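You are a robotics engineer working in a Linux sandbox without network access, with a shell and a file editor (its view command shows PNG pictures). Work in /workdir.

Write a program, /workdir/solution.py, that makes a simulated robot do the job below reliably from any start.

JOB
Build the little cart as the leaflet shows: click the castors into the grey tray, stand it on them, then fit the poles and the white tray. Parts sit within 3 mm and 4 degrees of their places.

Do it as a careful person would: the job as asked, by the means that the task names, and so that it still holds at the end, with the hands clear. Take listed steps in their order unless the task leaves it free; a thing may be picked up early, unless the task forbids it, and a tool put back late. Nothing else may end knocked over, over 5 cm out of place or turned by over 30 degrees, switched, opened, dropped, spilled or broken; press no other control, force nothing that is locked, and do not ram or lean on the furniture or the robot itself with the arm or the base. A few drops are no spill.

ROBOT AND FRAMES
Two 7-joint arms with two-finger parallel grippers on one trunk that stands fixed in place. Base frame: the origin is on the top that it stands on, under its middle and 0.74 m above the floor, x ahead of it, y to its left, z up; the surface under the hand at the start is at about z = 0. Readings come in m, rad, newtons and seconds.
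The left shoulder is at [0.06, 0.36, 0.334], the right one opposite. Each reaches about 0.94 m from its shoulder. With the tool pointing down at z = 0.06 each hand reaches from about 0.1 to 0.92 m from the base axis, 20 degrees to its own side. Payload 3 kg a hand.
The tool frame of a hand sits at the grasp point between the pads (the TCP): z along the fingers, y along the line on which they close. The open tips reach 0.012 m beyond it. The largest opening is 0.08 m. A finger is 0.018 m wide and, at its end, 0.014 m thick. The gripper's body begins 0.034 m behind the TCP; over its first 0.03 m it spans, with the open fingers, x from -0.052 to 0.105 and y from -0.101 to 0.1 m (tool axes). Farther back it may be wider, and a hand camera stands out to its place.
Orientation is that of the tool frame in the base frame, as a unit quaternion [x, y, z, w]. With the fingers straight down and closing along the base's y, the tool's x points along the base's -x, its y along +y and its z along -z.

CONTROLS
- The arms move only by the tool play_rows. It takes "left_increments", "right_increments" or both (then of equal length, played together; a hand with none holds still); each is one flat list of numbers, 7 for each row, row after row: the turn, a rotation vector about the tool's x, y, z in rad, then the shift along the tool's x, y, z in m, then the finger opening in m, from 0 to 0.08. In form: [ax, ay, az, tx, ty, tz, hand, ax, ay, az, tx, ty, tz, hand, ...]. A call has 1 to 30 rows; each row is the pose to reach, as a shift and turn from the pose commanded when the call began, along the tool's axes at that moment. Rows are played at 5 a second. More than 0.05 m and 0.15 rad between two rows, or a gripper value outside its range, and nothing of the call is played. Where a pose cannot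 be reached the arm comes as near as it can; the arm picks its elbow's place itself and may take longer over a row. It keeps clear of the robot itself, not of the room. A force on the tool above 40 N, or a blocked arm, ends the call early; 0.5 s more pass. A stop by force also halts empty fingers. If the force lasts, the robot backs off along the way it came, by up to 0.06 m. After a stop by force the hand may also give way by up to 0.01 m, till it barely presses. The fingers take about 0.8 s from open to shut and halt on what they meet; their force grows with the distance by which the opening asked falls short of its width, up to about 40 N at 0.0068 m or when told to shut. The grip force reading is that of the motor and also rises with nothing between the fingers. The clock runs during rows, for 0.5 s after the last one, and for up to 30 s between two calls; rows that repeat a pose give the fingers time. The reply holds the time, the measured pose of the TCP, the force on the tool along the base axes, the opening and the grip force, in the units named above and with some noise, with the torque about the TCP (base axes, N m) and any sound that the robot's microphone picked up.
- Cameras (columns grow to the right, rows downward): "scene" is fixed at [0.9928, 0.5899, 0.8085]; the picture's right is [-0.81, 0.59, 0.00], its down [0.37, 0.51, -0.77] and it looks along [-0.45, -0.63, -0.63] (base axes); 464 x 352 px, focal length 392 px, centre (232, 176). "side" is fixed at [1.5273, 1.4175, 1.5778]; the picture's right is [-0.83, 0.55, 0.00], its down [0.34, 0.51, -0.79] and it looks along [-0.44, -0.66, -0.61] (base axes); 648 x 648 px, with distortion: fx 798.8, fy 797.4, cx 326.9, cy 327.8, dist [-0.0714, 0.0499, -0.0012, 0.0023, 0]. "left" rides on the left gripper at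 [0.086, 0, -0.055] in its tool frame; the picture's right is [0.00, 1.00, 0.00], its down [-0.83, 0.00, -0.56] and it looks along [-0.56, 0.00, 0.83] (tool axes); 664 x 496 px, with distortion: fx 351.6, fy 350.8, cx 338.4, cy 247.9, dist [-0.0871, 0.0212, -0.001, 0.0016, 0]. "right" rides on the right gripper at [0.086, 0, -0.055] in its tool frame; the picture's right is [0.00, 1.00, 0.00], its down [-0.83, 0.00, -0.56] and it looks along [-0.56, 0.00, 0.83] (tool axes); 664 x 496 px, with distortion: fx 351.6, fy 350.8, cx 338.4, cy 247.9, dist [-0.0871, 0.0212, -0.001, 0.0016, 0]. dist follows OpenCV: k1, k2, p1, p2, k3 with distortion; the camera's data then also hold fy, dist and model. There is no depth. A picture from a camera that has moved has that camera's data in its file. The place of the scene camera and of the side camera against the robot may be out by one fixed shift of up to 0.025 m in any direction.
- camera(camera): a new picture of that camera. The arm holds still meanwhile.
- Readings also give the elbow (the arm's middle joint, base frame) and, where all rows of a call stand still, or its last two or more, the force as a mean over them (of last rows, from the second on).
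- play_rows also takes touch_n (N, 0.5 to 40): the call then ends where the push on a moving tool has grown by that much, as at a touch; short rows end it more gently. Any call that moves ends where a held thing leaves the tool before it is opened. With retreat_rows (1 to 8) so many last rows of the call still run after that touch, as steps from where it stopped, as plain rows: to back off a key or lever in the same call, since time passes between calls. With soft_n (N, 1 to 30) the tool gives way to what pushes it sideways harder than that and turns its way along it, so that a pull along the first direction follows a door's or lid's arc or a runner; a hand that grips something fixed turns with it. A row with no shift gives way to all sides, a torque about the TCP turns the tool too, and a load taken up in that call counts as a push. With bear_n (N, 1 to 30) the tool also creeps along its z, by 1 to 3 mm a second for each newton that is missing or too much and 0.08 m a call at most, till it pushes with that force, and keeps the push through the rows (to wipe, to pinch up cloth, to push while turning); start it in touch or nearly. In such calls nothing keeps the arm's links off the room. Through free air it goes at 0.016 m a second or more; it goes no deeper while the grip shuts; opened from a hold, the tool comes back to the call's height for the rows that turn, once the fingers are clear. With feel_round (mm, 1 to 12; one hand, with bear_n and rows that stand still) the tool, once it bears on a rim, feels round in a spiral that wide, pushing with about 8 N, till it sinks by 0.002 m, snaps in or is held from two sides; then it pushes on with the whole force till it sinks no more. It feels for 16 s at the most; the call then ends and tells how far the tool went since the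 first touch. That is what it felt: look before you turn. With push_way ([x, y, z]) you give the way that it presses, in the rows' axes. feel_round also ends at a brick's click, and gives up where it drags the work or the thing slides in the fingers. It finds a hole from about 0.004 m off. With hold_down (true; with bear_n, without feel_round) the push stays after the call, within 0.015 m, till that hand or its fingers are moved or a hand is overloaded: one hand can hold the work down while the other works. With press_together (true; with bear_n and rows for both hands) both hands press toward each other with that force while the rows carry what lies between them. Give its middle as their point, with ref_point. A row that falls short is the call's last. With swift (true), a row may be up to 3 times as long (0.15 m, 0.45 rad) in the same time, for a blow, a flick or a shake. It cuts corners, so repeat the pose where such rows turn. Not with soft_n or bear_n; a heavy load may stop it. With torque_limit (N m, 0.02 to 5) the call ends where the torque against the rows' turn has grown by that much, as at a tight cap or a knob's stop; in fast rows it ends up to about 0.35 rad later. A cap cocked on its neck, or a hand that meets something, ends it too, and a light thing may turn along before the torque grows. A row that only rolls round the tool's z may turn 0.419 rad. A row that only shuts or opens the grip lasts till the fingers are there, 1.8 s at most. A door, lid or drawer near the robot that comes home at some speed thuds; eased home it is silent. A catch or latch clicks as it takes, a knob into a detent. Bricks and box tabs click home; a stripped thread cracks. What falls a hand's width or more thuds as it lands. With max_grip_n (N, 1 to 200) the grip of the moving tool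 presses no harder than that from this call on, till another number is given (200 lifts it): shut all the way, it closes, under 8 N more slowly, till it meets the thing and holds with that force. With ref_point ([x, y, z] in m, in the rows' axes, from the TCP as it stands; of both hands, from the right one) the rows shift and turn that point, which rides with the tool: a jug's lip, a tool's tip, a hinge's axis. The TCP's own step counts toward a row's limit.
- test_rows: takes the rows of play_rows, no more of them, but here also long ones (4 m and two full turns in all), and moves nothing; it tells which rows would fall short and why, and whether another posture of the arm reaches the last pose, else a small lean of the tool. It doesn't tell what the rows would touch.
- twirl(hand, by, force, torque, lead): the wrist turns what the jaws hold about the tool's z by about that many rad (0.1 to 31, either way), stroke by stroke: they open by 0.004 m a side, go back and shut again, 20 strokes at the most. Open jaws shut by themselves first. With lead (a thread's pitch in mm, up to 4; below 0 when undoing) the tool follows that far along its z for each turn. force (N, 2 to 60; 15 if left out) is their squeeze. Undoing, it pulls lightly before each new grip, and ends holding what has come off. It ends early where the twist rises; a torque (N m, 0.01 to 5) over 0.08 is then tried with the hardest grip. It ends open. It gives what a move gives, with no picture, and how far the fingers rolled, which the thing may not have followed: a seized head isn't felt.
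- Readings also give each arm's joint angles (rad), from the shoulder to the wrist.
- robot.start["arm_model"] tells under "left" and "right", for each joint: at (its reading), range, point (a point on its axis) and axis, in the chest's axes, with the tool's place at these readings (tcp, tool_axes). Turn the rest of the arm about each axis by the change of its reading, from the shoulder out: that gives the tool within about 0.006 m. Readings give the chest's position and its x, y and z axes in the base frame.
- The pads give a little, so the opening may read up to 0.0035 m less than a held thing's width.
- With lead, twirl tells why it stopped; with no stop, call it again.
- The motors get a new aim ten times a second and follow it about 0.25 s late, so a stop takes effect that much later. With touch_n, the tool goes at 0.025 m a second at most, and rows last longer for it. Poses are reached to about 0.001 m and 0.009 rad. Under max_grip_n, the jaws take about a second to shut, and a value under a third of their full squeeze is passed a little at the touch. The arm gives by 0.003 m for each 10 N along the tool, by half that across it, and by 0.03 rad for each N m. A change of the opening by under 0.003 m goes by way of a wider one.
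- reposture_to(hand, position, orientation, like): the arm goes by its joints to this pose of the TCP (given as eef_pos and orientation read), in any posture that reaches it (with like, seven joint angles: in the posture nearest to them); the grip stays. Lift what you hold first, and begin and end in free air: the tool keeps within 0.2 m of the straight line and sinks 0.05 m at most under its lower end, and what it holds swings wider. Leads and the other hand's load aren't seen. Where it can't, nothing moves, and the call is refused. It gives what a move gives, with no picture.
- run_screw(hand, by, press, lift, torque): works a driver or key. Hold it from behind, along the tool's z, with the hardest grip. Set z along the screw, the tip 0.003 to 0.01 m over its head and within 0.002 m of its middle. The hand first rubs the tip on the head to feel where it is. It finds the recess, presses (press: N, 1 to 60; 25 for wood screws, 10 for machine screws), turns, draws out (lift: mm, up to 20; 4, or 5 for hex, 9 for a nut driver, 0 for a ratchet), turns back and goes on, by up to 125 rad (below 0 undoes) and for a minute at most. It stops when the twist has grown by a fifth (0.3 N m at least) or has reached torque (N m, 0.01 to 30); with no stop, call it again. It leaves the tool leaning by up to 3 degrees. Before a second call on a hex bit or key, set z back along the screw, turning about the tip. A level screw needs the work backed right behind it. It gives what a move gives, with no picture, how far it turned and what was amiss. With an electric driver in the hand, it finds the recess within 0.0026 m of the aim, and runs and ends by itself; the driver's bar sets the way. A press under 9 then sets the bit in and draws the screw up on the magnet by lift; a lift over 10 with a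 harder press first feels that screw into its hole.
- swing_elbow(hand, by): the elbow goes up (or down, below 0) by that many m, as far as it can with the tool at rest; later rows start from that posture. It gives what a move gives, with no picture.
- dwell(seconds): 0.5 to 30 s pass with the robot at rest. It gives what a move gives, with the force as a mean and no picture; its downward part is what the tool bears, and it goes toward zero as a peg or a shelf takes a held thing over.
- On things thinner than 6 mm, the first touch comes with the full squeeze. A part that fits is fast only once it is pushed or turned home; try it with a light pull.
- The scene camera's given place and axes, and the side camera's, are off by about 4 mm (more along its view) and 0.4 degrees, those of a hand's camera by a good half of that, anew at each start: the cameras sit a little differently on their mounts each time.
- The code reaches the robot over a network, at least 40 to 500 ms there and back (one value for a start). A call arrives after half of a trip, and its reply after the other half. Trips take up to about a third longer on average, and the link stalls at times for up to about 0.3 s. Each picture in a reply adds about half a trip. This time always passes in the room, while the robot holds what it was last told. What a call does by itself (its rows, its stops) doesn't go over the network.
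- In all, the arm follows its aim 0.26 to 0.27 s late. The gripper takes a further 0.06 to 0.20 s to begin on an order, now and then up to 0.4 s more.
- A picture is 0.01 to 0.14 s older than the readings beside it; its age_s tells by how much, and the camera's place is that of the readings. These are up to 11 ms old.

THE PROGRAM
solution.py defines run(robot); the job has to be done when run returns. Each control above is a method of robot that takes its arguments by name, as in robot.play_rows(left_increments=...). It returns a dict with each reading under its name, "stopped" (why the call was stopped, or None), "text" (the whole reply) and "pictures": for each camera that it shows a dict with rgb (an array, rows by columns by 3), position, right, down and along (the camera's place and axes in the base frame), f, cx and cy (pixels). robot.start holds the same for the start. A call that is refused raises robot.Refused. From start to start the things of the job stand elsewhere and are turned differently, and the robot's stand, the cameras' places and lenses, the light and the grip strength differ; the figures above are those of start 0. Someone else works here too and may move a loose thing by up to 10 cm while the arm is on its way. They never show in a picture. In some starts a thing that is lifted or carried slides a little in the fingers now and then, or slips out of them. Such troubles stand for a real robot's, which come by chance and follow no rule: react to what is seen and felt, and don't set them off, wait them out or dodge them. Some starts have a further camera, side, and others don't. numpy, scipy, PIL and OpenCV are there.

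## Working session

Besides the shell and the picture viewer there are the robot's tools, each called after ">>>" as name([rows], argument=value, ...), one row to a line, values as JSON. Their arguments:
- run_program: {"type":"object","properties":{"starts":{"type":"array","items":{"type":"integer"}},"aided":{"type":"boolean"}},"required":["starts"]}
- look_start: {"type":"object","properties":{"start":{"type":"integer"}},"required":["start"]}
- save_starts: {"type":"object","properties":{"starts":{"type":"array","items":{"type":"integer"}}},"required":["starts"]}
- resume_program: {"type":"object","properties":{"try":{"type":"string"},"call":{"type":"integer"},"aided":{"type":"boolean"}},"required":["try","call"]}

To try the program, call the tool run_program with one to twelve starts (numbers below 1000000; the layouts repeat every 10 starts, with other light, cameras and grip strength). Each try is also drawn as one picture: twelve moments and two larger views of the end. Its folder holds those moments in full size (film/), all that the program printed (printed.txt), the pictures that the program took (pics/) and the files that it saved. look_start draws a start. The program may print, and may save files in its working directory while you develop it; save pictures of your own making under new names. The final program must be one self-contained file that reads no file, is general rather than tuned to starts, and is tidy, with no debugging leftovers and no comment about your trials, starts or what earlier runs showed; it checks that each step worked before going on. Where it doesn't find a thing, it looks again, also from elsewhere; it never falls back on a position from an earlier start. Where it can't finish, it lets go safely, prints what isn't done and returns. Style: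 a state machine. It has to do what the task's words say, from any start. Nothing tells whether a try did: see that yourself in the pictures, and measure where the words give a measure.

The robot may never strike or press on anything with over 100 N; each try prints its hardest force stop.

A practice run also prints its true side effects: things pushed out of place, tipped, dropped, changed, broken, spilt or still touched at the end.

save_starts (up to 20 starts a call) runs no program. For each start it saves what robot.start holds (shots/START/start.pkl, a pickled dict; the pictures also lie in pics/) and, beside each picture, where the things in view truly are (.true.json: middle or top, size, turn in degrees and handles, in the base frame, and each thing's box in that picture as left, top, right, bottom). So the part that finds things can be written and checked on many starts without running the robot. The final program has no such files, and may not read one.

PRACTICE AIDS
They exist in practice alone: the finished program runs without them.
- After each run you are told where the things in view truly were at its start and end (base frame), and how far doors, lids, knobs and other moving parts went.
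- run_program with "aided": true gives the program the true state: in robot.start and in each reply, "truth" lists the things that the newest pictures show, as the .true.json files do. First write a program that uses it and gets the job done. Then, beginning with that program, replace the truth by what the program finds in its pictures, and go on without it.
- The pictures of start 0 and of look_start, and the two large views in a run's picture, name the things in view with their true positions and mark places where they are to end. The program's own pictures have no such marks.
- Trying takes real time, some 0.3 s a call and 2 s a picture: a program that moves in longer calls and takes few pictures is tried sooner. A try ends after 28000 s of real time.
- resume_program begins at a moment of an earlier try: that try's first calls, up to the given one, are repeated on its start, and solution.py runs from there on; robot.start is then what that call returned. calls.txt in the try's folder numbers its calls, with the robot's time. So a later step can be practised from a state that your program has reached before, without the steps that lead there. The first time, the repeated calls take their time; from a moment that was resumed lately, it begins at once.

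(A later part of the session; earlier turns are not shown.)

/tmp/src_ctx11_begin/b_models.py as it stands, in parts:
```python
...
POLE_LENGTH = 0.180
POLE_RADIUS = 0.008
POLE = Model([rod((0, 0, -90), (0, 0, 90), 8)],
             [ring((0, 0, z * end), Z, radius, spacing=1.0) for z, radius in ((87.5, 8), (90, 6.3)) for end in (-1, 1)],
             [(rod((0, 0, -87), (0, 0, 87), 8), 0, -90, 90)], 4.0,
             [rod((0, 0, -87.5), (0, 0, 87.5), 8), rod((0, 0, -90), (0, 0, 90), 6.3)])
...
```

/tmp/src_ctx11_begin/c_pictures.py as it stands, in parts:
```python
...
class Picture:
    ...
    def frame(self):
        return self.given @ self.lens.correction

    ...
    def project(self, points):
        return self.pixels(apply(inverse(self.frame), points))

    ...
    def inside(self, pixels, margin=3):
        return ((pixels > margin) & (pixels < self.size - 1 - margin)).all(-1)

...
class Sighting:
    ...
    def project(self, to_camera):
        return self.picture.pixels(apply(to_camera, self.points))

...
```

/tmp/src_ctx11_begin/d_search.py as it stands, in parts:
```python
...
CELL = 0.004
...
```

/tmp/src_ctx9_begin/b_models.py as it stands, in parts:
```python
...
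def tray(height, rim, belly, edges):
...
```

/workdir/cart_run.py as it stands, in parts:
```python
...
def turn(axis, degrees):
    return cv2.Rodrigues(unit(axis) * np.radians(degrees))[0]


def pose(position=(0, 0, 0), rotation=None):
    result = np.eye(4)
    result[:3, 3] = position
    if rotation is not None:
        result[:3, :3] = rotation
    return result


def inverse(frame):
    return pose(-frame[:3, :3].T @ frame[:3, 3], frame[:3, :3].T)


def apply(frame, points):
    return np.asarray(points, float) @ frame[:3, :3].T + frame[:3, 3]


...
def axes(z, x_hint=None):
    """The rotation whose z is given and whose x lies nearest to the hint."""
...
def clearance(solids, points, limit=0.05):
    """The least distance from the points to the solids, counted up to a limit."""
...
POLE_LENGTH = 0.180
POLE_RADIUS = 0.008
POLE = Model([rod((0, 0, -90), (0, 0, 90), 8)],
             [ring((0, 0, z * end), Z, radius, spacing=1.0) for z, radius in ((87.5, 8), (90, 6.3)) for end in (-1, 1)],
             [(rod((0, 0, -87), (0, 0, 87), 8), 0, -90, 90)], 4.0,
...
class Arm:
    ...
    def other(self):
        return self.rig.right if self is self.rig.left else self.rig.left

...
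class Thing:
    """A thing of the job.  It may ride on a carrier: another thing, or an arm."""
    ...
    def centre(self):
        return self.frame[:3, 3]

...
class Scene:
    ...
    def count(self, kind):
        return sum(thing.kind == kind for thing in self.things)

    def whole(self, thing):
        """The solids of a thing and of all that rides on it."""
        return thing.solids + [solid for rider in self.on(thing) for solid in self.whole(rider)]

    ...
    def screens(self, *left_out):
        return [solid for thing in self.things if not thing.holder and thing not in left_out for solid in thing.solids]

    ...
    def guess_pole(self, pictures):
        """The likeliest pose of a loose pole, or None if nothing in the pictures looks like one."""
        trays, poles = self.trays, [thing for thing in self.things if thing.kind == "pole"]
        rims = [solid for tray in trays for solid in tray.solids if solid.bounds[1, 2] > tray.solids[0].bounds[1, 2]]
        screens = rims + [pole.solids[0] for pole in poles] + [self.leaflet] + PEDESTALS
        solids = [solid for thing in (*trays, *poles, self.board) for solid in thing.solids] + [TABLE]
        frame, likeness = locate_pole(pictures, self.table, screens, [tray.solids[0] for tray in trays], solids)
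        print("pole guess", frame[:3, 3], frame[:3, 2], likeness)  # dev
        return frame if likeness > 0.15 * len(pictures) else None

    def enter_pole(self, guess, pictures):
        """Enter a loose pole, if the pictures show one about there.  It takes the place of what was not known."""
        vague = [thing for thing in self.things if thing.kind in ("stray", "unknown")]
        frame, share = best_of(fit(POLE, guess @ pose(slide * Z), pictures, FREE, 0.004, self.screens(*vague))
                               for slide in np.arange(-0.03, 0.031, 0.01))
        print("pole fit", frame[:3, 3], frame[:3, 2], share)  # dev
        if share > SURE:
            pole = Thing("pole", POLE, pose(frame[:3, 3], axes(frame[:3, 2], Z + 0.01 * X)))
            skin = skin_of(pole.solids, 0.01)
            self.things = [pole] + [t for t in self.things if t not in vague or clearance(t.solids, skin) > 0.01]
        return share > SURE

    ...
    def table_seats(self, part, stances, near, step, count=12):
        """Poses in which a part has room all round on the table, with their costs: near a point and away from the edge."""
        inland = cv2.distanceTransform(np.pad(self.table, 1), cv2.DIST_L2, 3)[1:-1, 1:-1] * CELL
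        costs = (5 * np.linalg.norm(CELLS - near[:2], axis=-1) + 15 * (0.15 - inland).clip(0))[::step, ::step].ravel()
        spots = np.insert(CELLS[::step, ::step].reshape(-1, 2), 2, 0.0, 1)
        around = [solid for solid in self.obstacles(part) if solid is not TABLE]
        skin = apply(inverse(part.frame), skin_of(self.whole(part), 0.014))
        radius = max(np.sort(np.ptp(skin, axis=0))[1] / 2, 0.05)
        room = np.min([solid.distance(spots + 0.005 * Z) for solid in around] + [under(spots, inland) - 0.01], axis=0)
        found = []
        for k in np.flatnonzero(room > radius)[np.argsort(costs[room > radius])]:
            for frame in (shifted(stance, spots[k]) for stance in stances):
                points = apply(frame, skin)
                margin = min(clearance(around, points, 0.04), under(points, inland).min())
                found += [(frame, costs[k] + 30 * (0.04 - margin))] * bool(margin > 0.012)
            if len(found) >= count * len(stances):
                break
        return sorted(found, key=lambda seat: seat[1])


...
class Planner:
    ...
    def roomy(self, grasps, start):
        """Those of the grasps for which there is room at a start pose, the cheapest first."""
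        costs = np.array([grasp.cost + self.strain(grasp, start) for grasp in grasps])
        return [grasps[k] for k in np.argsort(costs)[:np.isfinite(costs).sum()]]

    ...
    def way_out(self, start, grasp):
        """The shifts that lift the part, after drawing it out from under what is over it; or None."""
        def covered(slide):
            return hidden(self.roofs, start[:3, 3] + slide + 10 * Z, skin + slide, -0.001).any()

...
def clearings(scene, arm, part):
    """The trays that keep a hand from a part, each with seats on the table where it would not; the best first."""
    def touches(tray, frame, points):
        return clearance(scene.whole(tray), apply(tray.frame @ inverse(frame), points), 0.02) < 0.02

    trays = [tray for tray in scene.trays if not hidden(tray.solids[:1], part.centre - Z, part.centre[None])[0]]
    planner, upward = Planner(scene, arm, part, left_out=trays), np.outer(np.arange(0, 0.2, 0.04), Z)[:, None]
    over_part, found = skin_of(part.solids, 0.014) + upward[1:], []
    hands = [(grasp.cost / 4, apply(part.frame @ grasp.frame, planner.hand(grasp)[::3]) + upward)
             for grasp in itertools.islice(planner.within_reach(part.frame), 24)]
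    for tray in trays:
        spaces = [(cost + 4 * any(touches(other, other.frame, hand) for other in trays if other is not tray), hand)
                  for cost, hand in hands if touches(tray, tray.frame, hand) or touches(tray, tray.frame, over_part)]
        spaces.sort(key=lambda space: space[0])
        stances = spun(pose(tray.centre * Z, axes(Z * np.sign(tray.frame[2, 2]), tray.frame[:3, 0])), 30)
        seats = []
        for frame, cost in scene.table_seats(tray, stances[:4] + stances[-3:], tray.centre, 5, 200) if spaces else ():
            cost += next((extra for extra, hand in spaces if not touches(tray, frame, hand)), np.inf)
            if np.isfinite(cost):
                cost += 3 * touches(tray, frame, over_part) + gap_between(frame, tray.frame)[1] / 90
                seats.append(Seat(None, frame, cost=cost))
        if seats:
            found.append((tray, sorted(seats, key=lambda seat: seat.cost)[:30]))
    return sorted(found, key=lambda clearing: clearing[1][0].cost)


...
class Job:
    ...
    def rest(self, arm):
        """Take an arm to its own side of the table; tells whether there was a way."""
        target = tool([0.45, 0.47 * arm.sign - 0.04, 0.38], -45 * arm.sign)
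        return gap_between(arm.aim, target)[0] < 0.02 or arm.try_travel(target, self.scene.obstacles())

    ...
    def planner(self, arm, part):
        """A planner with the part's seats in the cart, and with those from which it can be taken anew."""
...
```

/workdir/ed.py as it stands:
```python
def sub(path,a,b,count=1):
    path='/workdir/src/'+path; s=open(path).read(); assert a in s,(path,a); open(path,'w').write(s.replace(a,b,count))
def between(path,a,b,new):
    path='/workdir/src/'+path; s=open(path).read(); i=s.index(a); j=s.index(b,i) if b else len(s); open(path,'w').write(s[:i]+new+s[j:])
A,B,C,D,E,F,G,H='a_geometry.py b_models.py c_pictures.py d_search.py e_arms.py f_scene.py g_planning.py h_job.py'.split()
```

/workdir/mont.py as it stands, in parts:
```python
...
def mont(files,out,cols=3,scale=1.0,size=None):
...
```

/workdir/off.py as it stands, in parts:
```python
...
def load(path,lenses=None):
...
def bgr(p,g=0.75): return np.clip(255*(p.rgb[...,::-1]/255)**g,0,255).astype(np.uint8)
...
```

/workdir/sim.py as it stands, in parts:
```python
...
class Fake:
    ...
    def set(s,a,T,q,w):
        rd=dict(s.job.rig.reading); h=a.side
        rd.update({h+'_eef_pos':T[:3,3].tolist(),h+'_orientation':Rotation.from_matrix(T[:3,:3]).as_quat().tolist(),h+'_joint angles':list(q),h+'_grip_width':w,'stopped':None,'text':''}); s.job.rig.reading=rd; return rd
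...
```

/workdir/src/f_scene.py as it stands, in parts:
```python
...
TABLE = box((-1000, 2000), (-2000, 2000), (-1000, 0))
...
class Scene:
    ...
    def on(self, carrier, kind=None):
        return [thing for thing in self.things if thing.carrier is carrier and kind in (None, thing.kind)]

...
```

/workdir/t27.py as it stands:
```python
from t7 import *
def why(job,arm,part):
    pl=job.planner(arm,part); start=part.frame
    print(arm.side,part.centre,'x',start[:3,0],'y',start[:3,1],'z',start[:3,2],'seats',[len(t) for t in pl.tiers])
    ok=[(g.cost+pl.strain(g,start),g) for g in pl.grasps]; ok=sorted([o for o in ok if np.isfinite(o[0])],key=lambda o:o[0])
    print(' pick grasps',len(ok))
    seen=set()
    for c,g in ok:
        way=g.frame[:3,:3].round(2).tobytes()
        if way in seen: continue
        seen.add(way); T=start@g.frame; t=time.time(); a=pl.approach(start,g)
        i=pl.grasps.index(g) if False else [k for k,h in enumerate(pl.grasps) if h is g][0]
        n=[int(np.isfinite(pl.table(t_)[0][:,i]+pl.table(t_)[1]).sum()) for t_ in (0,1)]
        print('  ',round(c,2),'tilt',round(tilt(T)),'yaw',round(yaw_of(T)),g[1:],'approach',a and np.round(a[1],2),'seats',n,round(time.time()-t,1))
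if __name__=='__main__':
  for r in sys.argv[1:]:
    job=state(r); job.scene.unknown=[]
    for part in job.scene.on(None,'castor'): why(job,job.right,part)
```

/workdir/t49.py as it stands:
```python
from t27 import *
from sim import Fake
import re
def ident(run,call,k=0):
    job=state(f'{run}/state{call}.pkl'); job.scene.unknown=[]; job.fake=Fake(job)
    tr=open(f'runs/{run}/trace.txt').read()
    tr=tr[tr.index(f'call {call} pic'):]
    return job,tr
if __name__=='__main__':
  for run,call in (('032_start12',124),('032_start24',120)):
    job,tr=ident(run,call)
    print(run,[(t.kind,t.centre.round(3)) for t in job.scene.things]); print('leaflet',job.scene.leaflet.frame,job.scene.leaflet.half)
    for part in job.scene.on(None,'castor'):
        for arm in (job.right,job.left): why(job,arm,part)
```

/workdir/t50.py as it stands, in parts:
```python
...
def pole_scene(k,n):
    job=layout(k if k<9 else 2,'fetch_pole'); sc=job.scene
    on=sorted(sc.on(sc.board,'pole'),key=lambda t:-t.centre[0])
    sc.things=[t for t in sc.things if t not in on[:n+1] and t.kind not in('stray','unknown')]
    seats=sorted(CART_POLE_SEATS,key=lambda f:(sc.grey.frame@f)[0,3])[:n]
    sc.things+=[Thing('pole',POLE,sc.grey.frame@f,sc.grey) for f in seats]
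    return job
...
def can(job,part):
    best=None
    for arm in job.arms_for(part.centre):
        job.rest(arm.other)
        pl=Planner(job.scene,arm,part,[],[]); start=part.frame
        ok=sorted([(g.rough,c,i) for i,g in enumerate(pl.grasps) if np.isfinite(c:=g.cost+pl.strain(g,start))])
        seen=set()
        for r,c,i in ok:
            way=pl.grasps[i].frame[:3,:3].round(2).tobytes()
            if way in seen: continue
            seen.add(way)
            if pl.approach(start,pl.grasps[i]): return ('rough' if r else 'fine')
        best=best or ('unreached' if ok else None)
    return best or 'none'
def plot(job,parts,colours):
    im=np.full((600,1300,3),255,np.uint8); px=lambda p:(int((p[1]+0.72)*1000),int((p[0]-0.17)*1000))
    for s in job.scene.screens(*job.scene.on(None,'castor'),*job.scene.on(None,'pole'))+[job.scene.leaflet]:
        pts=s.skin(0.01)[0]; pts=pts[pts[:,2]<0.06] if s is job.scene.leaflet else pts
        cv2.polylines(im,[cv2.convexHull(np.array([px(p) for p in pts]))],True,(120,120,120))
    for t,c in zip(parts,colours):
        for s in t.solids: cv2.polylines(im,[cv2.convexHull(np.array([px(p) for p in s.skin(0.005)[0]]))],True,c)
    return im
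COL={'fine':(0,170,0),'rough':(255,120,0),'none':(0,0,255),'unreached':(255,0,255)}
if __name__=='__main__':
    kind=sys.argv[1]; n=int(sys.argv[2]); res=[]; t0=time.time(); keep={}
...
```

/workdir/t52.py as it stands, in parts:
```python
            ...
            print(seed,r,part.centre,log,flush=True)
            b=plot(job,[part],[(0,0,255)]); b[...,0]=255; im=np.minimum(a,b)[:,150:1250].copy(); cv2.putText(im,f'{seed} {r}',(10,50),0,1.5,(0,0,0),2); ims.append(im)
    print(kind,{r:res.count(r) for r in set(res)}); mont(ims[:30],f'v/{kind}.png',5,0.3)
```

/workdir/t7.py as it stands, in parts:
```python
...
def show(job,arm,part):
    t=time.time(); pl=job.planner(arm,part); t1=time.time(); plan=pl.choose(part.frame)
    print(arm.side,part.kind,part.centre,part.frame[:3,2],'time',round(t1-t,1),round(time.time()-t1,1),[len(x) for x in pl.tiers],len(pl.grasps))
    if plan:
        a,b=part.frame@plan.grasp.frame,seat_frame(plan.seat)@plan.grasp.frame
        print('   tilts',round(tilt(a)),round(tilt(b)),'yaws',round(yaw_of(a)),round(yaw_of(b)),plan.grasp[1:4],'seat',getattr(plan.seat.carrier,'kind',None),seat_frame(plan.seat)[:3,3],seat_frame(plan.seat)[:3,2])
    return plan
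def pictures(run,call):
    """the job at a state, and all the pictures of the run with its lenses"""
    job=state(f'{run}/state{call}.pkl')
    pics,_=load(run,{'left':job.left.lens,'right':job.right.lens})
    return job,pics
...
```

View /workdir/runs/033_start14/film.png

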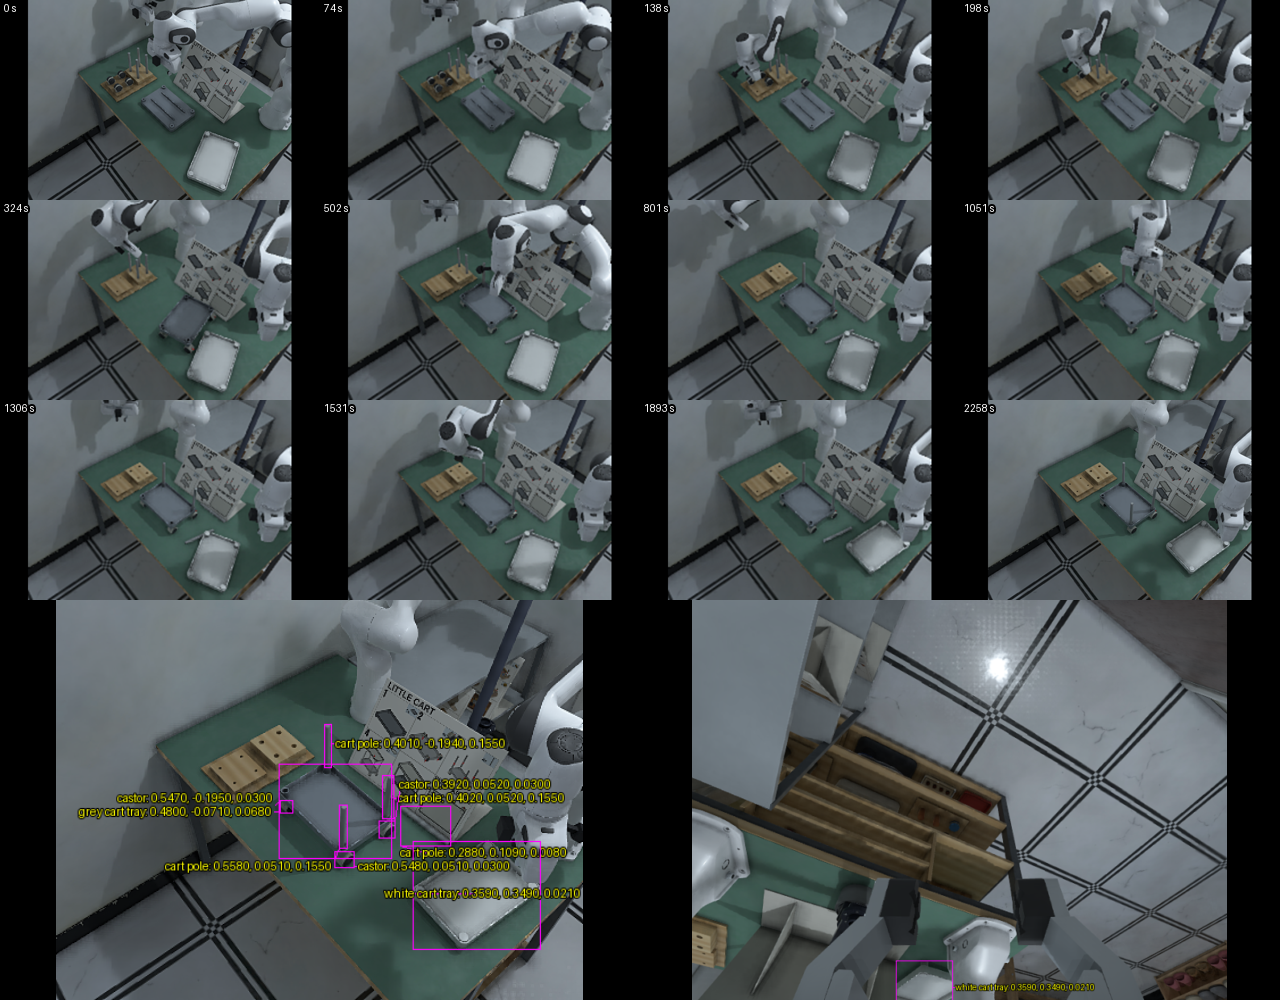

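```bash
cd /workdir; cat src/d_search.py
```

```text
# --------------------------------------------------------------------------- searching

CELL = 0.004
CELLS = np.dstack(np.meshgrid(np.arange(0.1, 0.9, CELL), np.arange(-0.85, 0.75, CELL), indexing="ij"))


def from_above(pictures, height, measure, screens=()):
    """For each picture, the measure at the cells of a level plane; masked where they are hidden."""
    points = np.dstack([CELLS, np.full(CELLS.shape[:2], height)])
    return np.ma.array([p.read(measure(p), p.project(points)) for p in pictures],
                       mask=[~p.shows(points, screens) for p in pictures])


def tablelike(picture):
    return picture.share_of(picture.lens.table)


def woodlike(picture):
    return picture.share_of(WOOD)


def plasticlike(picture):
    return 1 - np.maximum(tablelike(picture), woodlike(picture))


def covered(pictures, points):
    """Whether neither wood nor table shows at these points in any picture."""
    return all(p.read(plasticlike(p), p.project(points)).mean() > 0.25 for p in pictures if p.shows(points).all())


def rectangles(image, half, count):
    """The poses of the best few rectangles that are bright within and dark all round."""
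    reach = int((np.hypot(*half) + 0.03) / CELL)
    spots = np.dstack(np.mgrid[-reach:reach + 1, -reach:reach + 1]) * CELL
    yaws, scores = np.arange(0, 180, 4), []
    for yaw in yaws:
        beyond = (np.abs(spots @ turn(Z, yaw)[:2, :2]) - half).max(-1)
        within, around = (beyond < 0) * (1 + 2.0 * (beyond > -0.02)), (beyond > 0) & (beyond < 0.02)
        scores.append(cv2.filter2D(image, -1, within / within.sum() - around / around.sum()))
    best, found = np.max(scores, 0), []
    for _ in range(count):
        cell = np.unravel_index(best.argmax(), best.shape)
        found.append(pose([*CELLS[cell], 0], turn(Z, yaws[np.argmax(scores, 0)[cell]])))
        best[np.linalg.norm(CELLS - CELLS[cell], axis=-1) < 0.12] = -1
    return found


def search(model, pictures, measure, height, half, stances, taken=()):
    """Find a thing with a rectangular outline at this height that stands in one of the stances, away from taken places.

    Returns its pose and support.  Each picture also judges by itself, since the cameras may not agree yet.
    """
    def judged(guess):
        singles = [[picture] for picture in pictures if picture.inside(picture.project(guess[:3, 3]), 60)]
        fits = [fit(model, guess, chosen, FLAT, 0.01) for chosen in [pictures] + singles]
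        return fits[0][0], np.mean([share for _, share in fits])

    image = from_above(pictures, height, measure).mean(0).filled(0.3).astype(np.float32)
    guesses = [spot @ stance for spot in rectangles(image, half, 3) for stance in stances]
    return best_of(judged(guess) for guess in guesses if all(np.linalg.norm(guess[:3, 3] - p) > 0.075 for p in taken))


def paints_in(picture, around, screens):
    """How much better than its surroundings each pixel near a point matches each of a castor's paints."""
    red = np.clip((picture.tint[..., 0] - 0.3) / 0.15, 0, 1)
    plastic = np.clip(2 * plasticlike(picture) - 0.5, 0, 1) * (1 - red)
    level = picture.colours[..., 2]
    patch = around + np.array(list(itertools.product(np.arange(-0.06, 0.06, 0.002), repeat=2))) @ picture.frame.T[:2, :3]
    pixels, open_to_view = picture.project(patch), picture.shows(patch, screens)
    own = pixels[open_to_view & (np.linalg.norm(patch - around, axis=1) < 0.028)]
    levels = picture.read(level, own)[picture.read(plastic, own) > 0.5]
    light = np.clip((level - np.percentile(levels if len(levels) else level, 90) + 0.75) / 0.35, 0, 1)
    paints = 2 * np.dstack([plastic * (1 - light), plastic * light - 3 * red, plastic, red]).astype(np.float32) - 1
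    beside = pixels[open_to_view & (np.linalg.norm(patch - around, axis=1) > 0.04)]
    paints -= (picture.read(paints, beside) + 1).clip(0).sum(0) / max(2 * len(beside), 1)
    for pixel in pixels[~open_to_view].astype(int):
        cv2.circle(paints, tuple(pixel), 4, (0, 0, 0, 0), -1)
    return paints


def castor_likeness(rotations, centres, views):
    """How well castors at these poses match the colours of the pictures; 1 at best."""
    points, normals, kinds = CASTOR_PAINT[:, :3], CASTOR_PAINT[:, 3:6], CASTOR_PAINT[:, 6].astype(int)
    total = 0
    for picture, paints in views:
        eyes = np.einsum("fij,fi->fj", rotations, picture.eye - centres)[:, None]
        facing = np.maximum(unit(eyes)[:, 0] @ normals.T, 0)
        facing[:, kinds >= 2] *= ~HOOD.hides(eyes, points[kinds >= 2])
        facing[:, kinds == 1] *= ~TAB.hides(eyes, points[kinds == 1], 1.5 * MM)
        pixels = picture.project(points @ rotations.transpose(0, 2, 1) + centres[:, None])
        total += (picture.read(paints, pixels)[:, np.arange(len(kinds)), kinds] * facing).sum(1) / facing.sum(1)
    return total / len(views)


def climb(judge, rotations, centres, stride, swing, flip):
    """Let poses wander toward a better score while the worse ones are given up; returns them, the best first.

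    They move by about a stride and a swing (rad) at first.  The flip scales their axes to a twin that looks alike.
    """
    random, scores = np.random.default_rng(1), judge(rotations, centres)
    for survivors, size in zip(np.geomspace(700, 6, 50).astype(int), np.geomspace(1, 0.2, 50)):
        count = max(survivors, 120)
        kept = np.resize(np.argsort(-scores)[:survivors], count)
        rotations, centres, scores = rotations[kept], centres[kept], scores[kept]
        turned = rotations @ Rotation.from_rotvec(random.normal(size=(count, 3)) * swing * size).as_matrix()
        turned[random.random(count) < 0.1] *= flip
        moved = centres + random.normal(size=(count, 3)) * stride * size
        tried = judge(turned, moved)
        better = tried > scores
        rotations[better], centres[better], scores[better] = turned[better], moved[better], tried[better]
    return [pose(centres[k], rotations[k]) for k in np.argsort(-scores)]


def locate_castor(near, pictures, screens=()):
    """The pose of a castor that lies anyhow near a point, and its support: first by its colours, then by its edges."""
    views = [(picture, paints_in(picture, near, screens)) for picture in pictures]
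    random = np.random.default_rng(0)
    rotations = Rotation.from_quat(random.normal(size=(1500, 4))).as_matrix()
    centres = near + random.normal(size=(1500, 3)) * (0.006, 0.006, 0.002)
    guesses = climb(lambda r, c: castor_likeness(r, c, views), rotations, centres, 0.004, 0.2, (-1, -1, 1))
    fits = [fit(CASTOR, guess, pictures, FREE, 0.002, screens) for guess in guesses[:4]]
    return max(fits, key=lambda f: f[1] + castor_likeness(f[0][None, :3, :3], f[0][None, :3, 3], views)[0])


def under(points, grid):
    """The values of a grid of cells under these points."""
    return Picture.read(grid.astype(np.float32), (points[..., 1::-1] - CELLS[0, 0, ::-1]) / CELL)


def over_table(picture, table, screens):
    """The pixels that look at the table, past the screens."""
    rays = picture.rays(np.dstack(np.meshgrid(*(np.arange(0.5, size + 1, 2) for size in picture.size))))
    ground = picture.eye - rays * picture.eye[2] / np.minimum(rays[..., 2:], -0.1)
    shown = under(ground, cv2.erode(table, np.ones((5, 5)))) > 0.9
    shown[shown] = picture.shows(ground[shown], grown(screens, 0.002))
    return shown.repeat(2, 0).repeat(2, 1)[:picture.size[1], :picture.size[0]]


def cover_in(picture, table, screens):
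    """For every other pixel: 1 where unexplained plastic hides the table, -1 where table or wood shows, else 0."""
    plastic = np.clip(2 * plasticlike(picture) - 0.5, 0, 1)
    return np.float32(plastic * over_table(picture, table, screens) + plastic - 1)[::2, ::2].copy()


def sum_within(image, groups):
    """The sum of an image over the outlines of some groups of pixels."""
    mask = np.zeros(image.shape, np.uint8)
    for pixels in groups:
        cv2.fillConvexPoly(mask, cv2.convexHull(pixels), 1)
    return cv2.mean(image, mask)[0] * cv2.countNonZero(mask)


def locate_tray(model, wheels, pictures, table, screens, floors):
    """The pose of a tray that lies or leans anyhow, and its support.  Its wheels are solids in its frame.

    It is to hide as much as it can of what is not explained, and none of the table.  The poses
    that climb toward this count their height from where they would rest on the floors.  The best
    is then fitted to the edges, with several leans and with either side up.
    """
    centred, ground = inverse(model.hull.frame), heights(floors)
    skins = [model.hull.moved(centred).skin(0.03)[0]] + [wheel.moved(centred).skin(0.016)[0] for wheel in wheels]
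    points, splits = np.vstack(skins), np.cumsum([len(skin) for skin in skins[:-1]], dtype=int)
    feet = np.vstack([points, apply(centred, np.vstack([POSTS, POSTS - model.height * Z]))])
    covers = [cover_in(picture, table, screens) for picture in pictures]

    def resting(rotations, centres):
        spots = feet @ rotations.transpose(0, 2, 1) + centres[:, None] * (1, 1, 0)
        return np.column_stack([centres[:, :2], (under(spots, ground) - spots[..., 2]).max(1) + centres[:, 2].clip(0)])

    def judge(rotations, centres):
        spots = points @ rotations.transpose(0, 2, 1) + resting(rotations, centres)[:, None]
        sums = [[sum_within(cover, np.split(pixels, splits)) for pixels in np.int32(picture.project(spots) / 2 + 0.5)]
                for picture, cover in zip(pictures, covers)]
        return np.sum(sums, 0) * np.exp(-0.5 * np.abs(centres[:, 2]))

    def fitted(guess, spread):
        return fit(model, guess, pictures, FREE, spread, screens + [wheel.moved(guess) for wheel in wheels])

    random, spots, count = np.random.default_rng(0), np.insert(CELLS[table > 0], 2, 0.03, 1), 2000
    weights = sum(p.read(cover, p.project(spots) / 2) for p, cover in zip(pictures, covers)).clip(0.01) ** 2
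    centres = spots[random.choice(len(spots), count, p=weights / weights.sum())]
    centres[:, 2] = random.uniform(-0.5, 0.2, count).clip(0)
    angles = np.column_stack([random.uniform(-np.pi, np.pi, count), random.normal(0, 0.2, count),
                              random.normal(0, 0.5, count) + np.pi * random.integers(2, size=count)])
    best = climb(judge, Rotation.from_euler("ZYX", angles).as_matrix(), centres, 0.015, 0.12, (1, -1, -1))[0]
    middle = pose(resting(best[None, :3, :3], best[None, :3, 3])[0], best[:3, :3])
    fits = [fitted(middle @ pose(rotation=turn(Y, pitch) @ turn(X, roll + side)) @ centred, 0.007)
            for side, pitch, roll in itertools.product((0, 180), (-6, 0, 6), (-10, 0, 10))]
    fits.sort(key=lambda found: -found[1])
    return best_of(fitted(frame, 0.004) for frame, _ in fits[:3])


def sharp_edges(picture, table, screens):
    """The sharp edges of plastic or metal that show over the table and beside the screens.

    Returns the rays to the ends of the straight ones, and for each pixel the doubled direction
    of its edge and whether plastic or metal shows there.
    """
    shown = over_table(picture, table, screens)
    plastic = np.uint8(plasticlike(picture) > 0.5)
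    fine, broad = (np.array([cv2.Sobel(image, -1, *order, scale=1 / 8) for order in ((1, 0), (0, 1))])
                   for image in (picture.colours, cv2.GaussianBlur(picture.colours, (0, 0), 2)))
    dx, dy = fine * np.clip(2 - 2.2 * (fine * broad).sum((0, 3)) / ((fine ** 2).sum((0, 3)) + 1e-9), 0, 1)[..., None]
    crests = cv2.Canny(np.int16(dx * 1000), np.int16(dy * 1000), 8, 16, L2gradient=True)
    crests *= shown * cv2.dilate(plastic, np.ones((7, 7)))
    stretches = cv2.HoughLinesP(crests, 1, np.pi / 360, 25, minLineLength=30, maxLineGap=4)
    doubled = np.dstack([(dx ** 2 - dy ** 2).sum(-1), (2 * dx * dy).sum(-1)]) * (crests > 0)[..., None]
    doubled = 4 * cv2.GaussianBlur(doubled / (np.linalg.norm(doubled, axis=-1, keepdims=True) + 0.012 ** 2), (0, 0), 1.5)
    doubled /= np.maximum(np.linalg.norm(doubled, axis=-1, keepdims=True), 1)
    return [] if stretches is None else picture.rays(stretches.reshape(-1, 2, 2)), np.dstack([doubled, plastic * shown])


def pole_likeness(ends, views, count, floors=()):
    """In how many views rods between these pairs of ends show above the floors, with both flanks on edges."""
    points = ends[:, :1] + (ends[:, 1:] - ends[:, :1]) * np.linspace(0, 1, count)[:, None]
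    total = 0
    for picture, edges in views:
        aside = np.cross(unit(ends[:, 1:] - ends[:, :1]), unit(ends.mean(1, keepdims=True) - picture.eye))
        pixels = picture.project(np.array([points + side * POLE_RADIUS * unit(aside) for side in (-1, 1)]))
        x, y = unit(pixels[0, :, -1] - pixels[0, :, 0]).T[..., None]
        found = picture.read(edges, pixels)
        agreeing = np.maximum(found[..., 0] * (y * y - x * x) - found[..., 1] * 2 * x * y, 0)
        shown = picture.read(edges, pixels.mean(0))[..., 2] * np.minimum(2 * np.linalg.norm(aside, axis=-1), 1)
        for floor in floors:
            shown *= ~floor.hides(picture.eye, points)
        total = total + (shown * (agreeing.sum(0) / 6 + agreeing.min(0) * 2 / 3)).mean(1)
    return total


def locate_pole(pictures, table, screens, floors, solids):
    """The likeliest pose of a pole that stands, lies or leans on the solids, and in how many views it shows.

    Each straight edge is tried as a flank at all heights.  The best rods then climb toward
    poses in which they match better and rest on something.
    """
    found = [sharp_edges(picture, table, screens) for picture in pictures]
    views = [(picture, edges) for picture, (_, edges) in zip(pictures, found)]
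    levels = np.array(list(itertools.product(np.arange(POLE_RADIUS, 0.26, 0.007), repeat=2)))[..., None]
    ground, seeds = heights(floors), []
    for picture, (stretches, _) in zip(pictures, found):
        for rays in stretches:
            flanks = picture.eye + rays * (levels - picture.eye[2]) / np.minimum(rays[:, 2:], -0.1)
            ends = np.vstack([flanks + side * POLE_RADIUS * unit(np.cross(*rays)) for side in (-1, 1)])
            ends = ends[(np.linalg.norm(ends[:, 1] - ends[:, 0], axis=1) < POLE_LENGTH + 0.01)
                        & (ends[..., 2] > under(ends, ground)).all(1)]
            if len(ends):
                scores = pole_likeness(ends, views, 4)
                seeds.append((scores.max(), ends[scores.argmax()]))
    if not seeds:
        return pose(), 0.0

    def rods(centres, directions):
        return centres[:, None] + unit(directions)[:, None] * np.array([[-0.5], [0.5]]) * POLE_LENGTH

    def merit(ends):
        spine = ends[:, :1] + (ends[:, 1:] - ends[:, :1]) * np.linspace(0.04, 0.96, 24)[:, None]
        gaps = np.min([solid.distance(spine) for solid in solids], axis=(0, 2)) - POLE_RADIUS
        return pole_likeness(ends, views, 24, floors) * np.exp(-np.maximum(np.abs(gaps) - 0.002, 0) / 0.02)

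    seeds = np.array([ends for _, ends in sorted(seeds, key=lambda seed: -seed[0])[:24]])
    along = unit(seeds[:, 1] - seeds[:, 0])
    ends = np.vstack([rods(seeds.mean(1) + slide * along, along) for slide in np.arange(-0.08, 0.081, 0.008)])
    scores, random = merit(ends), np.random.default_rng(0)
    for survivors, size in zip(np.geomspace(100, 4, 24).astype(int), np.geomspace(0.005, 0.001, 24)):
        kept = np.resize(np.argsort(-scores)[:survivors], 100)
        ends, scores = ends[kept], scores[kept]
        tried = ends + random.normal(size=ends.shape) * size
        tried = rods(tried.mean(1), tried[:, 1] - tried[:, 0])
        merits = merit(tried)
        ends[merits > scores], scores = tried[merits > scores], np.maximum(scores, merits)
    first, last = ends[scores.argmax()]
    return pose((first + last) / 2, axes(last - first)), float(scores.max())


def table_top(pictures):
    """The cells that belong to the table, what stands on it included."""
    green = (from_above(pictures, 0.0, tablelike).mean(0).filled(0) > 0.6).astype(np.uint8)
    green = cv2.morphologyEx(green, cv2.MORPH_OPEN, np.ones((4, 4)))
    count, labels, sizes, _ = cv2.connectedComponentsWithStats(green)
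    large = np.isin(labels, [k for k in range(1, count) if sizes[k, cv2.CC_STAT_AREA] * CELL ** 2 > 0.01])
    if not large.any():
        raise Trouble("the table top does not show")
    return cv2.fillConvexPoly(np.zeros_like(green), cv2.convexHull(cv2.findNonZero(large.astype(np.uint8))), 1)


def heights(floors):
    """How high each cell lies: on the table, or on the highest of these level slabs."""
    result = np.zeros(CELLS.shape[:2])
    for floor in floors:
        within = floor.distance(np.dstack([CELLS, np.full(result.shape, floor.frame[2, 3])])) < 0
        result[within] = np.maximum(result[within], floor.bounds[1, 2])
    return result


def grown(solids, by):
    return [Solid(solid.frame, solid.half + by, solid.is_rod) for solid in solids]


def patches(layers, least_share, least_area):
    """The patches in which a measure is high in the mean of several pictures, as masks."""
    high = (np.ma.array(layers).mean(0).filled(0) > least_share).astype(np.uint8)
    count, labels = cv2.connectedComponents(cv2.morphologyEx(high, cv2.MORPH_OPEN, np.ones((3, 3))))
    return [labels == k for k in range(1, count) if (labels == k).sum() * CELL ** 2 > least_area]


def unexplained(pictures, table, ground, solids):
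    """The patches where the table or the board is covered by something other than these solids, as lists of points."""
    points, layers = np.dstack([CELLS, ground + WHEEL_RADIUS]), []
    for p in pictures:
        behind = points + (points - p.eye) * WHEEL_RADIUS / (p.eye[2] - points[..., 2:])
        shown = under(behind, cv2.erode(table, np.ones((5, 5)))) > 0.9
        shown[shown] = p.shows(behind[shown], grown(solids, 0.004))
        layers.append(np.ma.array(p.read(plasticlike(p), p.project(points)), mask=~shown))
    return [points[patch] for patch in patches(layers, 0.55, 0.0002)]


def dark_patches(pictures, floor, solids):
    """The patches where something much darker than a tray, or red, lies on its floor, as lists of points."""
    ground = heights([Solid(floor.frame, floor.half - (0.012, 0.012, 0))])
    points, layers = np.dstack([CELLS, ground + WHEEL_RADIUS]), []
    for p in pictures:
        shown = ground > 0
        shown[shown] = p.shows(points[shown], grown(solids, 0.004))
        level = p.colours[..., 2]
        usual = np.median(p.read(level, p.project(points[shown]))) if shown.sum() > 100 else -np.inf
        odd = np.maximum(np.clip((usual - 0.45 - level) / 0.3, 0, 1) * plasticlike(p), p.tint[..., 0] > 0.35)
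        layers.append(np.ma.array(p.read(odd.astype(np.float32), p.project(points)), mask=~shown))
    return [points[patch] for patch in patches(layers, 0.45, 0.00015)]
```

```bash
cd /workdir; cat > t54.py <<'E'
from t7 import *
job,pics=pictures('033_start14',737); sc=job.scene; L=sc.leaflet
print(apply(L.frame,[0.1,0,-0.15]),L.half)
P=pose([0.288,0.109,0.008],axes(turn(Z,-177+90)@X)); ims=[]
c=[(np.linalg.norm(p.eye-P[:3,3]),k) for k,p in enumerate(pics) if k>64 and p.inside(p.project(P[:3,3]),70) and (P[:3,3]-p.eye)@p.frame[:3,2]>0]
c.sort(); ks=[]
for d,k in c:
    if all(np.linalg.norm(pics[k].eye-pics[j].eye)>0.08 for j in ks): ks.append(k)
for k in ks[:4]:
    p=pics[k]; im=bgr(p); e=apply(L.frame,np.array([[0.1,y,-0.15] for y in np.linspace(-L.half[1],L.half[1],40)]))
    for q in p.project(e): cv2.circle(im,tuple(q.astype(int)),1,(0,0,255),-1)
    ims.append(im); print(k,p.eye)
mont(ims,'v/a.png',2)
E
python t54.py; grep -n "def read" -A12 src/c_pictures.py; python - <<'E'
import json,glob
for f in sorted(glob.glob('/workdir/shots/*/pics/*scene*.true.json'))[:10]:
    d=json.load(open(f)); d=d if isinstance(d,list) else d.get('things',d)
    print(f,[t for t in d if 'leaflet' in t['name']])
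E
```

```text
[ 0.3024 -0.0107  0.    ] [0.1    0.2241 0.15  ]
229 [0.4538 0.1632 0.2215]
84 [ 0.3593 -0.0204  0.328 ]
221 [0.4782 0.1762 0.4057]
227 [0.504  0.0108 0.4071]
97:    def read(image, pixels):
98-        flat = pixels.reshape(-1, 2).astype(np.float32)
99-        count = len(flat)
100-        flat = np.vstack([flat, np.zeros((256 - count % 256, 2), np.float32)]).reshape(-1, 256, 2)
101-        values = cv2.remap(image, flat, None, cv2.INTER_LINEAR, borderMode=cv2.BORDER_REPLICATE)
102-        return values.reshape(-1, *image.shape[2:])[:count].reshape(pixels.shape[:-1] + image.shape[2:])
103-
104-    def step_across(self, pixels, normals, shades, reach):
105-        """Look along the normals for the step in colour that best matches each edge point.
106-
107-        Returns how far out it lies, in pixels, and how strong it is.
108-        """
109-        far = np.ceil(2.5 * reach.max(initial=1.0)) + 1.5
/workdir/shots/0/pics/000_scene.true.json [{'name': 'cart leaflet', 'centre': [0.175, -0.068, 0.133], 'size': [0.42, 0.193, 0.265], 'yaw': 90.0, 'tilt': 0, 'foot_top_z': [0.0, 0.265], 'box': [255, 71, 403, 222]}]
/workdir/shots/1/pics/000_scene.true.json []
/workdir/shots/10/pics/000_scene.true.json []
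/workdir/shots/11/pics/000_scene.true.json [{'name': 'cart leaflet', 'centre': [0.17, -0.068, 0.133], 'size': [0.42, 0.193, 0.265], 'yaw': 86.0, 'tilt': 0, 'foot_top_z': [0.0, 0.265], 'box': [246, 72, 376, 203]}]
/workdir/shots/12/pics/000_scene.true.json [{'name': 'cart leaflet', 'centre': [0.181, -0.009, 0.133], 'size': [0.42, 0.193, 0.265], 'yaw': 96.0, 'tilt': 0, 'foot_top_z': [0.0, 0.265], 'box': [278, 109, 391, 239]}]
/workdir/shots/13/pics/000_scene.true.json []
/workdir/shots/14/pics/000_scene.true.json [{'name': 'cart leaflet', 'centre': [0.201, -0.009, 0.133], 'size': [0.42, 0.193, 0.265], 'yaw': 91.0, 'tilt': 0, 'foot_top_z': [0.0, 0.265], 'box': [255, 70, 395, 217]}]
/workdir/shots/15/pics/000_scene.true.json []
/workdir/shots/16/pics/000_scene.true.json [{'name': 'cart leaflet', 'centre': [0.17, -0.046, 0.133], 'size': [0.42, 0.193, 0.265], 'yaw': 90.0, 'tilt': 0, 'foot_top_z': [0.0, 0.265], 'box': [277, 94, 378, 220]}]
/workdir/shots/17/pics/000_scene.true.json [{'name': 'cart leaflet', 'centre': [0.188, -0.03, 0.133], 'size': [0.42, 0.193, 0.265], 'yaw': 94.0, 'tilt': 0, 'foot_top_z': [0.0, 0.265], 'box': [151, 0, 303, 138]}]
```

View /workdir/v/a.png

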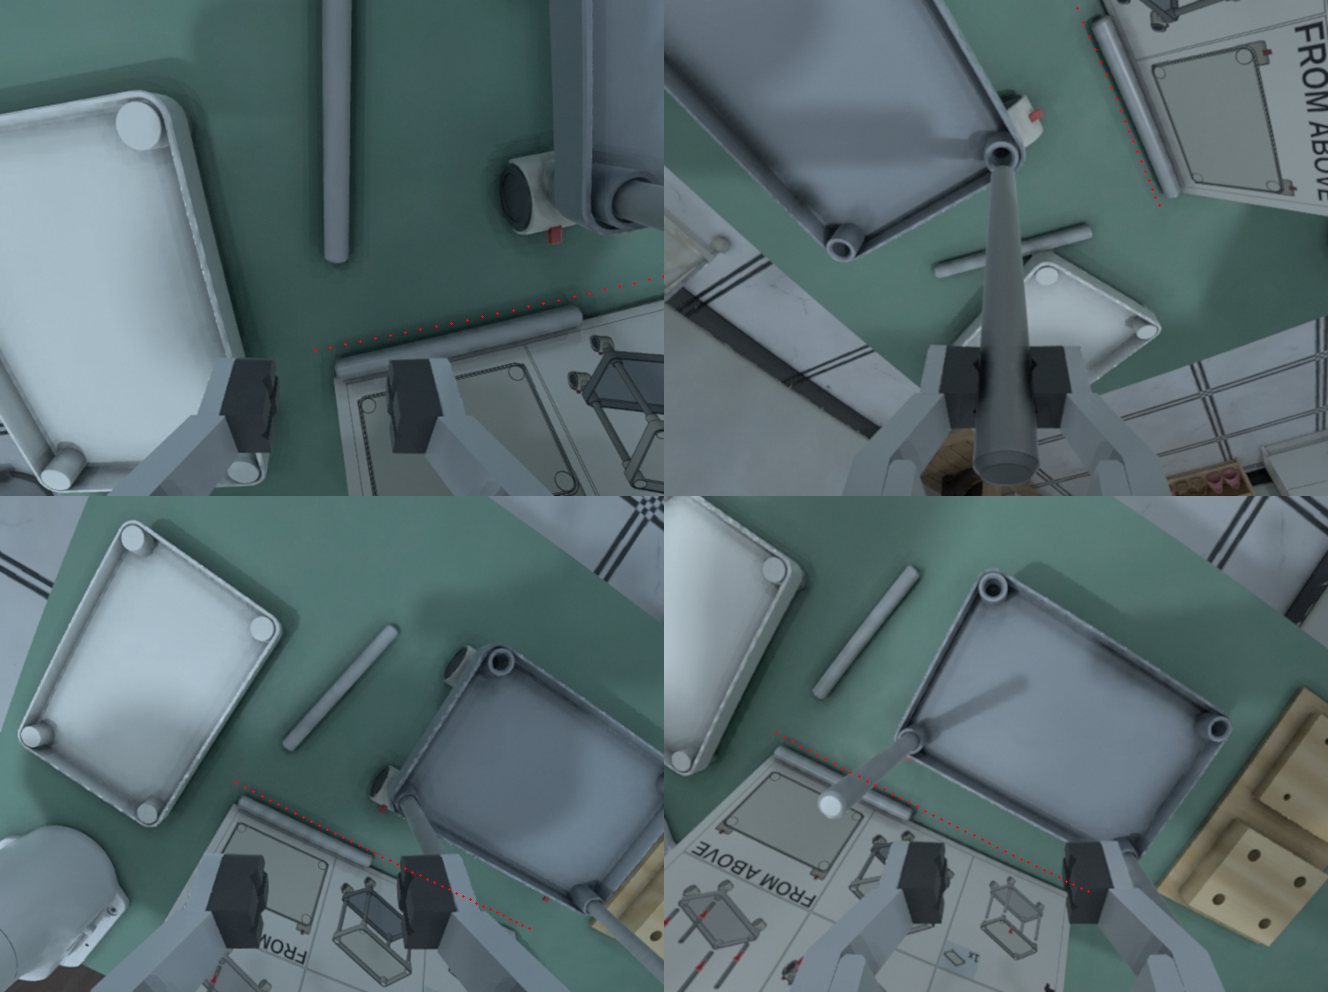

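```bash
cd /workdir; cat > t55.py <<'E'
from t49 import *
job,tr=ident('033_start12',176); sc=job.scene
print([(t.kind,t.centre.round(3)) for t in sc.things if t.kind!='castor'])
part=sc.on(None,'pole')[0]; job.rest(job.left)
why(job,job.right,part)
pl=job.planner(job.right,part); print([ (round(g.cost,1),g.rough,pl.way_out(part.frame,g)) for g in pl.roomy(pl.grasps,part.frame)][:5])
show(job,job.right,part)
E
python t55.py
```

```text
[('pole', array([ 0.473, -0.09 ,  0.072])), ('board', array([ 0.51 , -0.403,  0.001])), ('grey tray', array([ 0.481, -0.069,  0.09 ])), ('white tray', array([0.567, 0.243, 0.041])), ('pole', array([ 0.403, -0.192,  0.156])), ('pole', array([ 0.395, -0.363,  0.1  ])), ('pole', array([ 0.395, -0.443,  0.1  ]))]
right [ 0.4725 -0.0903  0.0722] x [0.0046 0.0149 0.9999] y [ 0.9396  0.3421 -0.0094] z [-0.3422  0.9396 -0.0125] seats [72, 48, 96]
 pick grasps 9
   2.73 tilt 1 yaw 110 (0.03, 0.016, 1.0, True) approach None seats [44, 7] 2.3
   2.73 tilt 1 yaw -70 (0.03, 0.016, 1.0, True) approach None seats [32, 1] 0.1
   2.92 tilt 1 yaw -70 (0.03, 0.016, 1.0, True) approach None seats [44, 7] 0.1
   2.92 tilt 1 yaw 110 (0.03, 0.016, 1.0, True) approach None seats [32, 1] 0.1
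   3.39 tilt 16 yaw 110 (0.03, 0.016, 1.5, True) approach None seats [18, 0] 0.1
   3.39 tilt 16 yaw -70 (0.03, 0.016, 1.5, True) approach None seats [26, 6] 0.1
   3.49 tilt 14 yaw 110 (0.03, 0.016, 1.5, True) approach None seats [26, 6] 0.1
   3.49 tilt 14 yaw -70 (0.03, 0.016, 1.5, True) approach None seats [18, 0] 0.1
   4.25 tilt 31 yaw 110 (0.03, 0.016, 2.0, True) approach None seats [25, 4] 0.1
[(1.0, True, None), (1.0, True, None), (1.0, True, None), (1.0, True, None), (1.5, True, None)]
right pole [ 0.4725 -0.0903  0.0722] [-0.3422  0.9396 -0.0125] time 0.1 7.9 [72, 48, 96] 69
```

```bash
cd /workdir; cat > /tmp/e.py <<'E'
from ed import *
sub(G,'''skin + slide, -0.001).any()''','''skin + slide + 0.005 * Z, -0.001).any()''')
sub(G,'''    def touches(tray, frame, points):
        return clearance(scene.whole(tray), apply(tray.frame @ inverse(frame), points), 0.02) < 0.02
''','''    def touches(tray, frame, points):
        margin = 0.012 if frame is None else 0.022
        points = points if frame is None else apply(tray.frame @ inverse(frame), points)
        return clearance(scene.whole(tray), points, margin) < margin
''') if 0 else None
sub(G,'''    def touches(tray, frame, points):
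        return clearance(scene.whole(tray), apply(tray.frame @ inverse(frame), points), 0.02) < 0.02
''','''    def hinders(tray, points):
        return clearance(scene.whole(tray), points) < 0.01

    def keeps_off(tray, frame, points):
        return clearance(scene.whole(tray), apply(tray.frame @ inverse(frame), points), 0.03) > 0.022
''')
sub(G,'any(touches(other, other.frame, hand) for','any(hinders(other, hand) for')
sub(G,'if touches(tray, tray.frame, hand) or touches(tray, tray.frame, over_part)]','if hinders(tray, hand) or hinders(tray, over_part)]')
sub(G,'if not touches(tray, frame, hand))','if keeps_off(tray, frame, hand))')
sub(G,'3 * touches(tray, frame, over_part)','3 * (not keeps_off(tray, frame, over_part))')
sub(D,'''    return cv2.fillConvexPoly(np.zeros_like(green), cv2.convexHull(cv2.findNonZero(large.astype(np.uint8))), 1)''',
'''    top = cv2.fillConvexPoly(np.zeros_like(green), cv2.convexHull(cv2.findNonZero(large.astype(np.uint8))), 1)
    return np.pad(top[1:-1, 1:-1], 1)''')
sub(F,'cv2.distanceTransform(np.pad(self.table, 1), cv2.DIST_L2, 3)[1:-1, 1:-1] * CELL','cv2.distanceTransform(self.table, cv2.DIST_L2, 3) * CELL')
sub(F,'likeness > 0.15 * len(pictures)','likeness > 0.35 * len(pictures)')
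sub(F,'''            pole = Thing("pole", POLE, pose(frame[:3, 3], axes(frame[:3, 2], Z + 0.01 * X)))
''','''            sunk = POLE_RADIUS - clearance(self.screens(*vague) + [TABLE], apply(frame, POLE_SPINE))
            pole = Thing("pole", POLE, pose(frame[:3, 3] + np.clip(sunk, 0, 0.003) * Z, axes(frame[:3, 2], Z + 0.01 * X)))
''')
sub(B,'''POLE_RADIUS = 0.008
''','''POLE_RADIUS = 0.008
POLE_SPINE = np.outer(np.linspace(-1, 1, 24), Z) * (POLE_LENGTH / 2 - POLE_RADIUS)
''')
E
PYTHONPATH=. python /tmp/e.py; grep -h "pole guess" runs/031*/trace.txt runs/030*/trace.txt; cat > t56.py <<'E'
"""poles lying in the cart or leaning on its rim"""
from t50 import *
def case2(seed):
    rng=np.random.default_rng(seed); n=int(rng.integers(4)); job=pole_scene(seed%10,n); sc=job.scene
    around=sc.screens()
    while True:
        lean=rng.random()<0.4
        a=np.array([rng.uniform(-0.128,0.128),rng.uniform(-0.083,0.083),-0.025+0.008]); yaw=rng.uniform(0,360)
        for pitch in (np.arange(0,40,0.5) if lean else [0]):
            d=turn(Z,yaw)@turn(Y,-pitch)@X; f=sc.grey.frame@pose(a+0.082*d,axes(d,Z+0.01*X))
            if clearance(around,apply(f,POLE_SPINE),0.02)>0.0079: break
        else: continue
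        if lean and pitch==0: continue
        t=Thing('pole',POLE,f); sc.things.append(t); return job,t,n,pitch
if __name__=='__main__':
    res=[]; ims=[]
    for seed in range(int(sys.argv[1])):
        job,part,n,pitch=case2(seed); r=can(job,part); res.append((n,r))
        if r in('none','unreached'):
            print(seed,r,n,pitch,flush=True); im=plot(job,[part]+job.scene.on(job.scene.grey,'pole'),[(0,0,255)]+[(255,0,0)]*3)[100:500,400:900].copy(); cv2.putText(im,f'{seed} {r}',(10,50),0,1.2,(0,0,0),2); ims.append(im)
    print({r:res.count(r) for r in sorted(set(res))}); mont(ims,'v/a.png',6,0.45)
E
timeout 560 python t56.py 80 | tail -1
```

```text
pole guess [0.457  0.0461 0.0887] [-0.3706  0.9104  0.184 ] 2.8319514768812333
pole guess [ 0.6235 -0.2991  0.0083] [-0.8334 -0.5526 -0.0033] 3.6632381863289023
pole guess [ 0.6179 -0.303   0.0082] [0.8332 0.5529 0.0085] 3.701159364767794
pole guess [ 0.6171 -0.3034  0.0082] [-0.8335 -0.5525 -0.0019] 3.697990835513466
pole guess [ 0.6231 -0.2996  0.0077] [0.833  0.5532 0.0047] 3.711727385636522
pole guess [ 0.6174 -0.3034  0.0085] [ 0.8331  0.5532 -0.0039] 3.695794874764168
pole guess [ 0.6177 -0.3031  0.0088] [-0.8331 -0.5531  0.009 ] 3.7014498305150783
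pole guess [ 0.6169 -0.3034  0.0084] [0.8323 0.5543 0.007 ] 3.705740780688503
pole guess [ 0.6173 -0.3033  0.0081] [ 0.8344  0.5512 -0.0082] 3.712886981691257
pole guess [ 0.6171 -0.3033  0.0073] [0.8323 0.5542 0.0087] 3.7221248148071755
{(0, 'fine'): 19, (0, 'rough'): 1, (1, 'fine'): 12, (1, 'rough'): 1, (2, 'fine'): 20, (2, 'rough'): 1, (3, 'fine'): 26}Traceback (most recent call last):
  File "/workdir/t56.py", line 21, in <module>
    print({r:res.count(r) for r in sorted(set(res))}); mont(ims,'v/a.png',6,0.45)
                                                       ~~~~^^^^^^^^^^^^^^^^^^^^^^
  File "/workdir/mont.py", line 6, in mont
    h=max(i.shape[0] for i in ims);w=max(i.shape[1] for i in ims)
ValueError: max() iterable argument is empty
```

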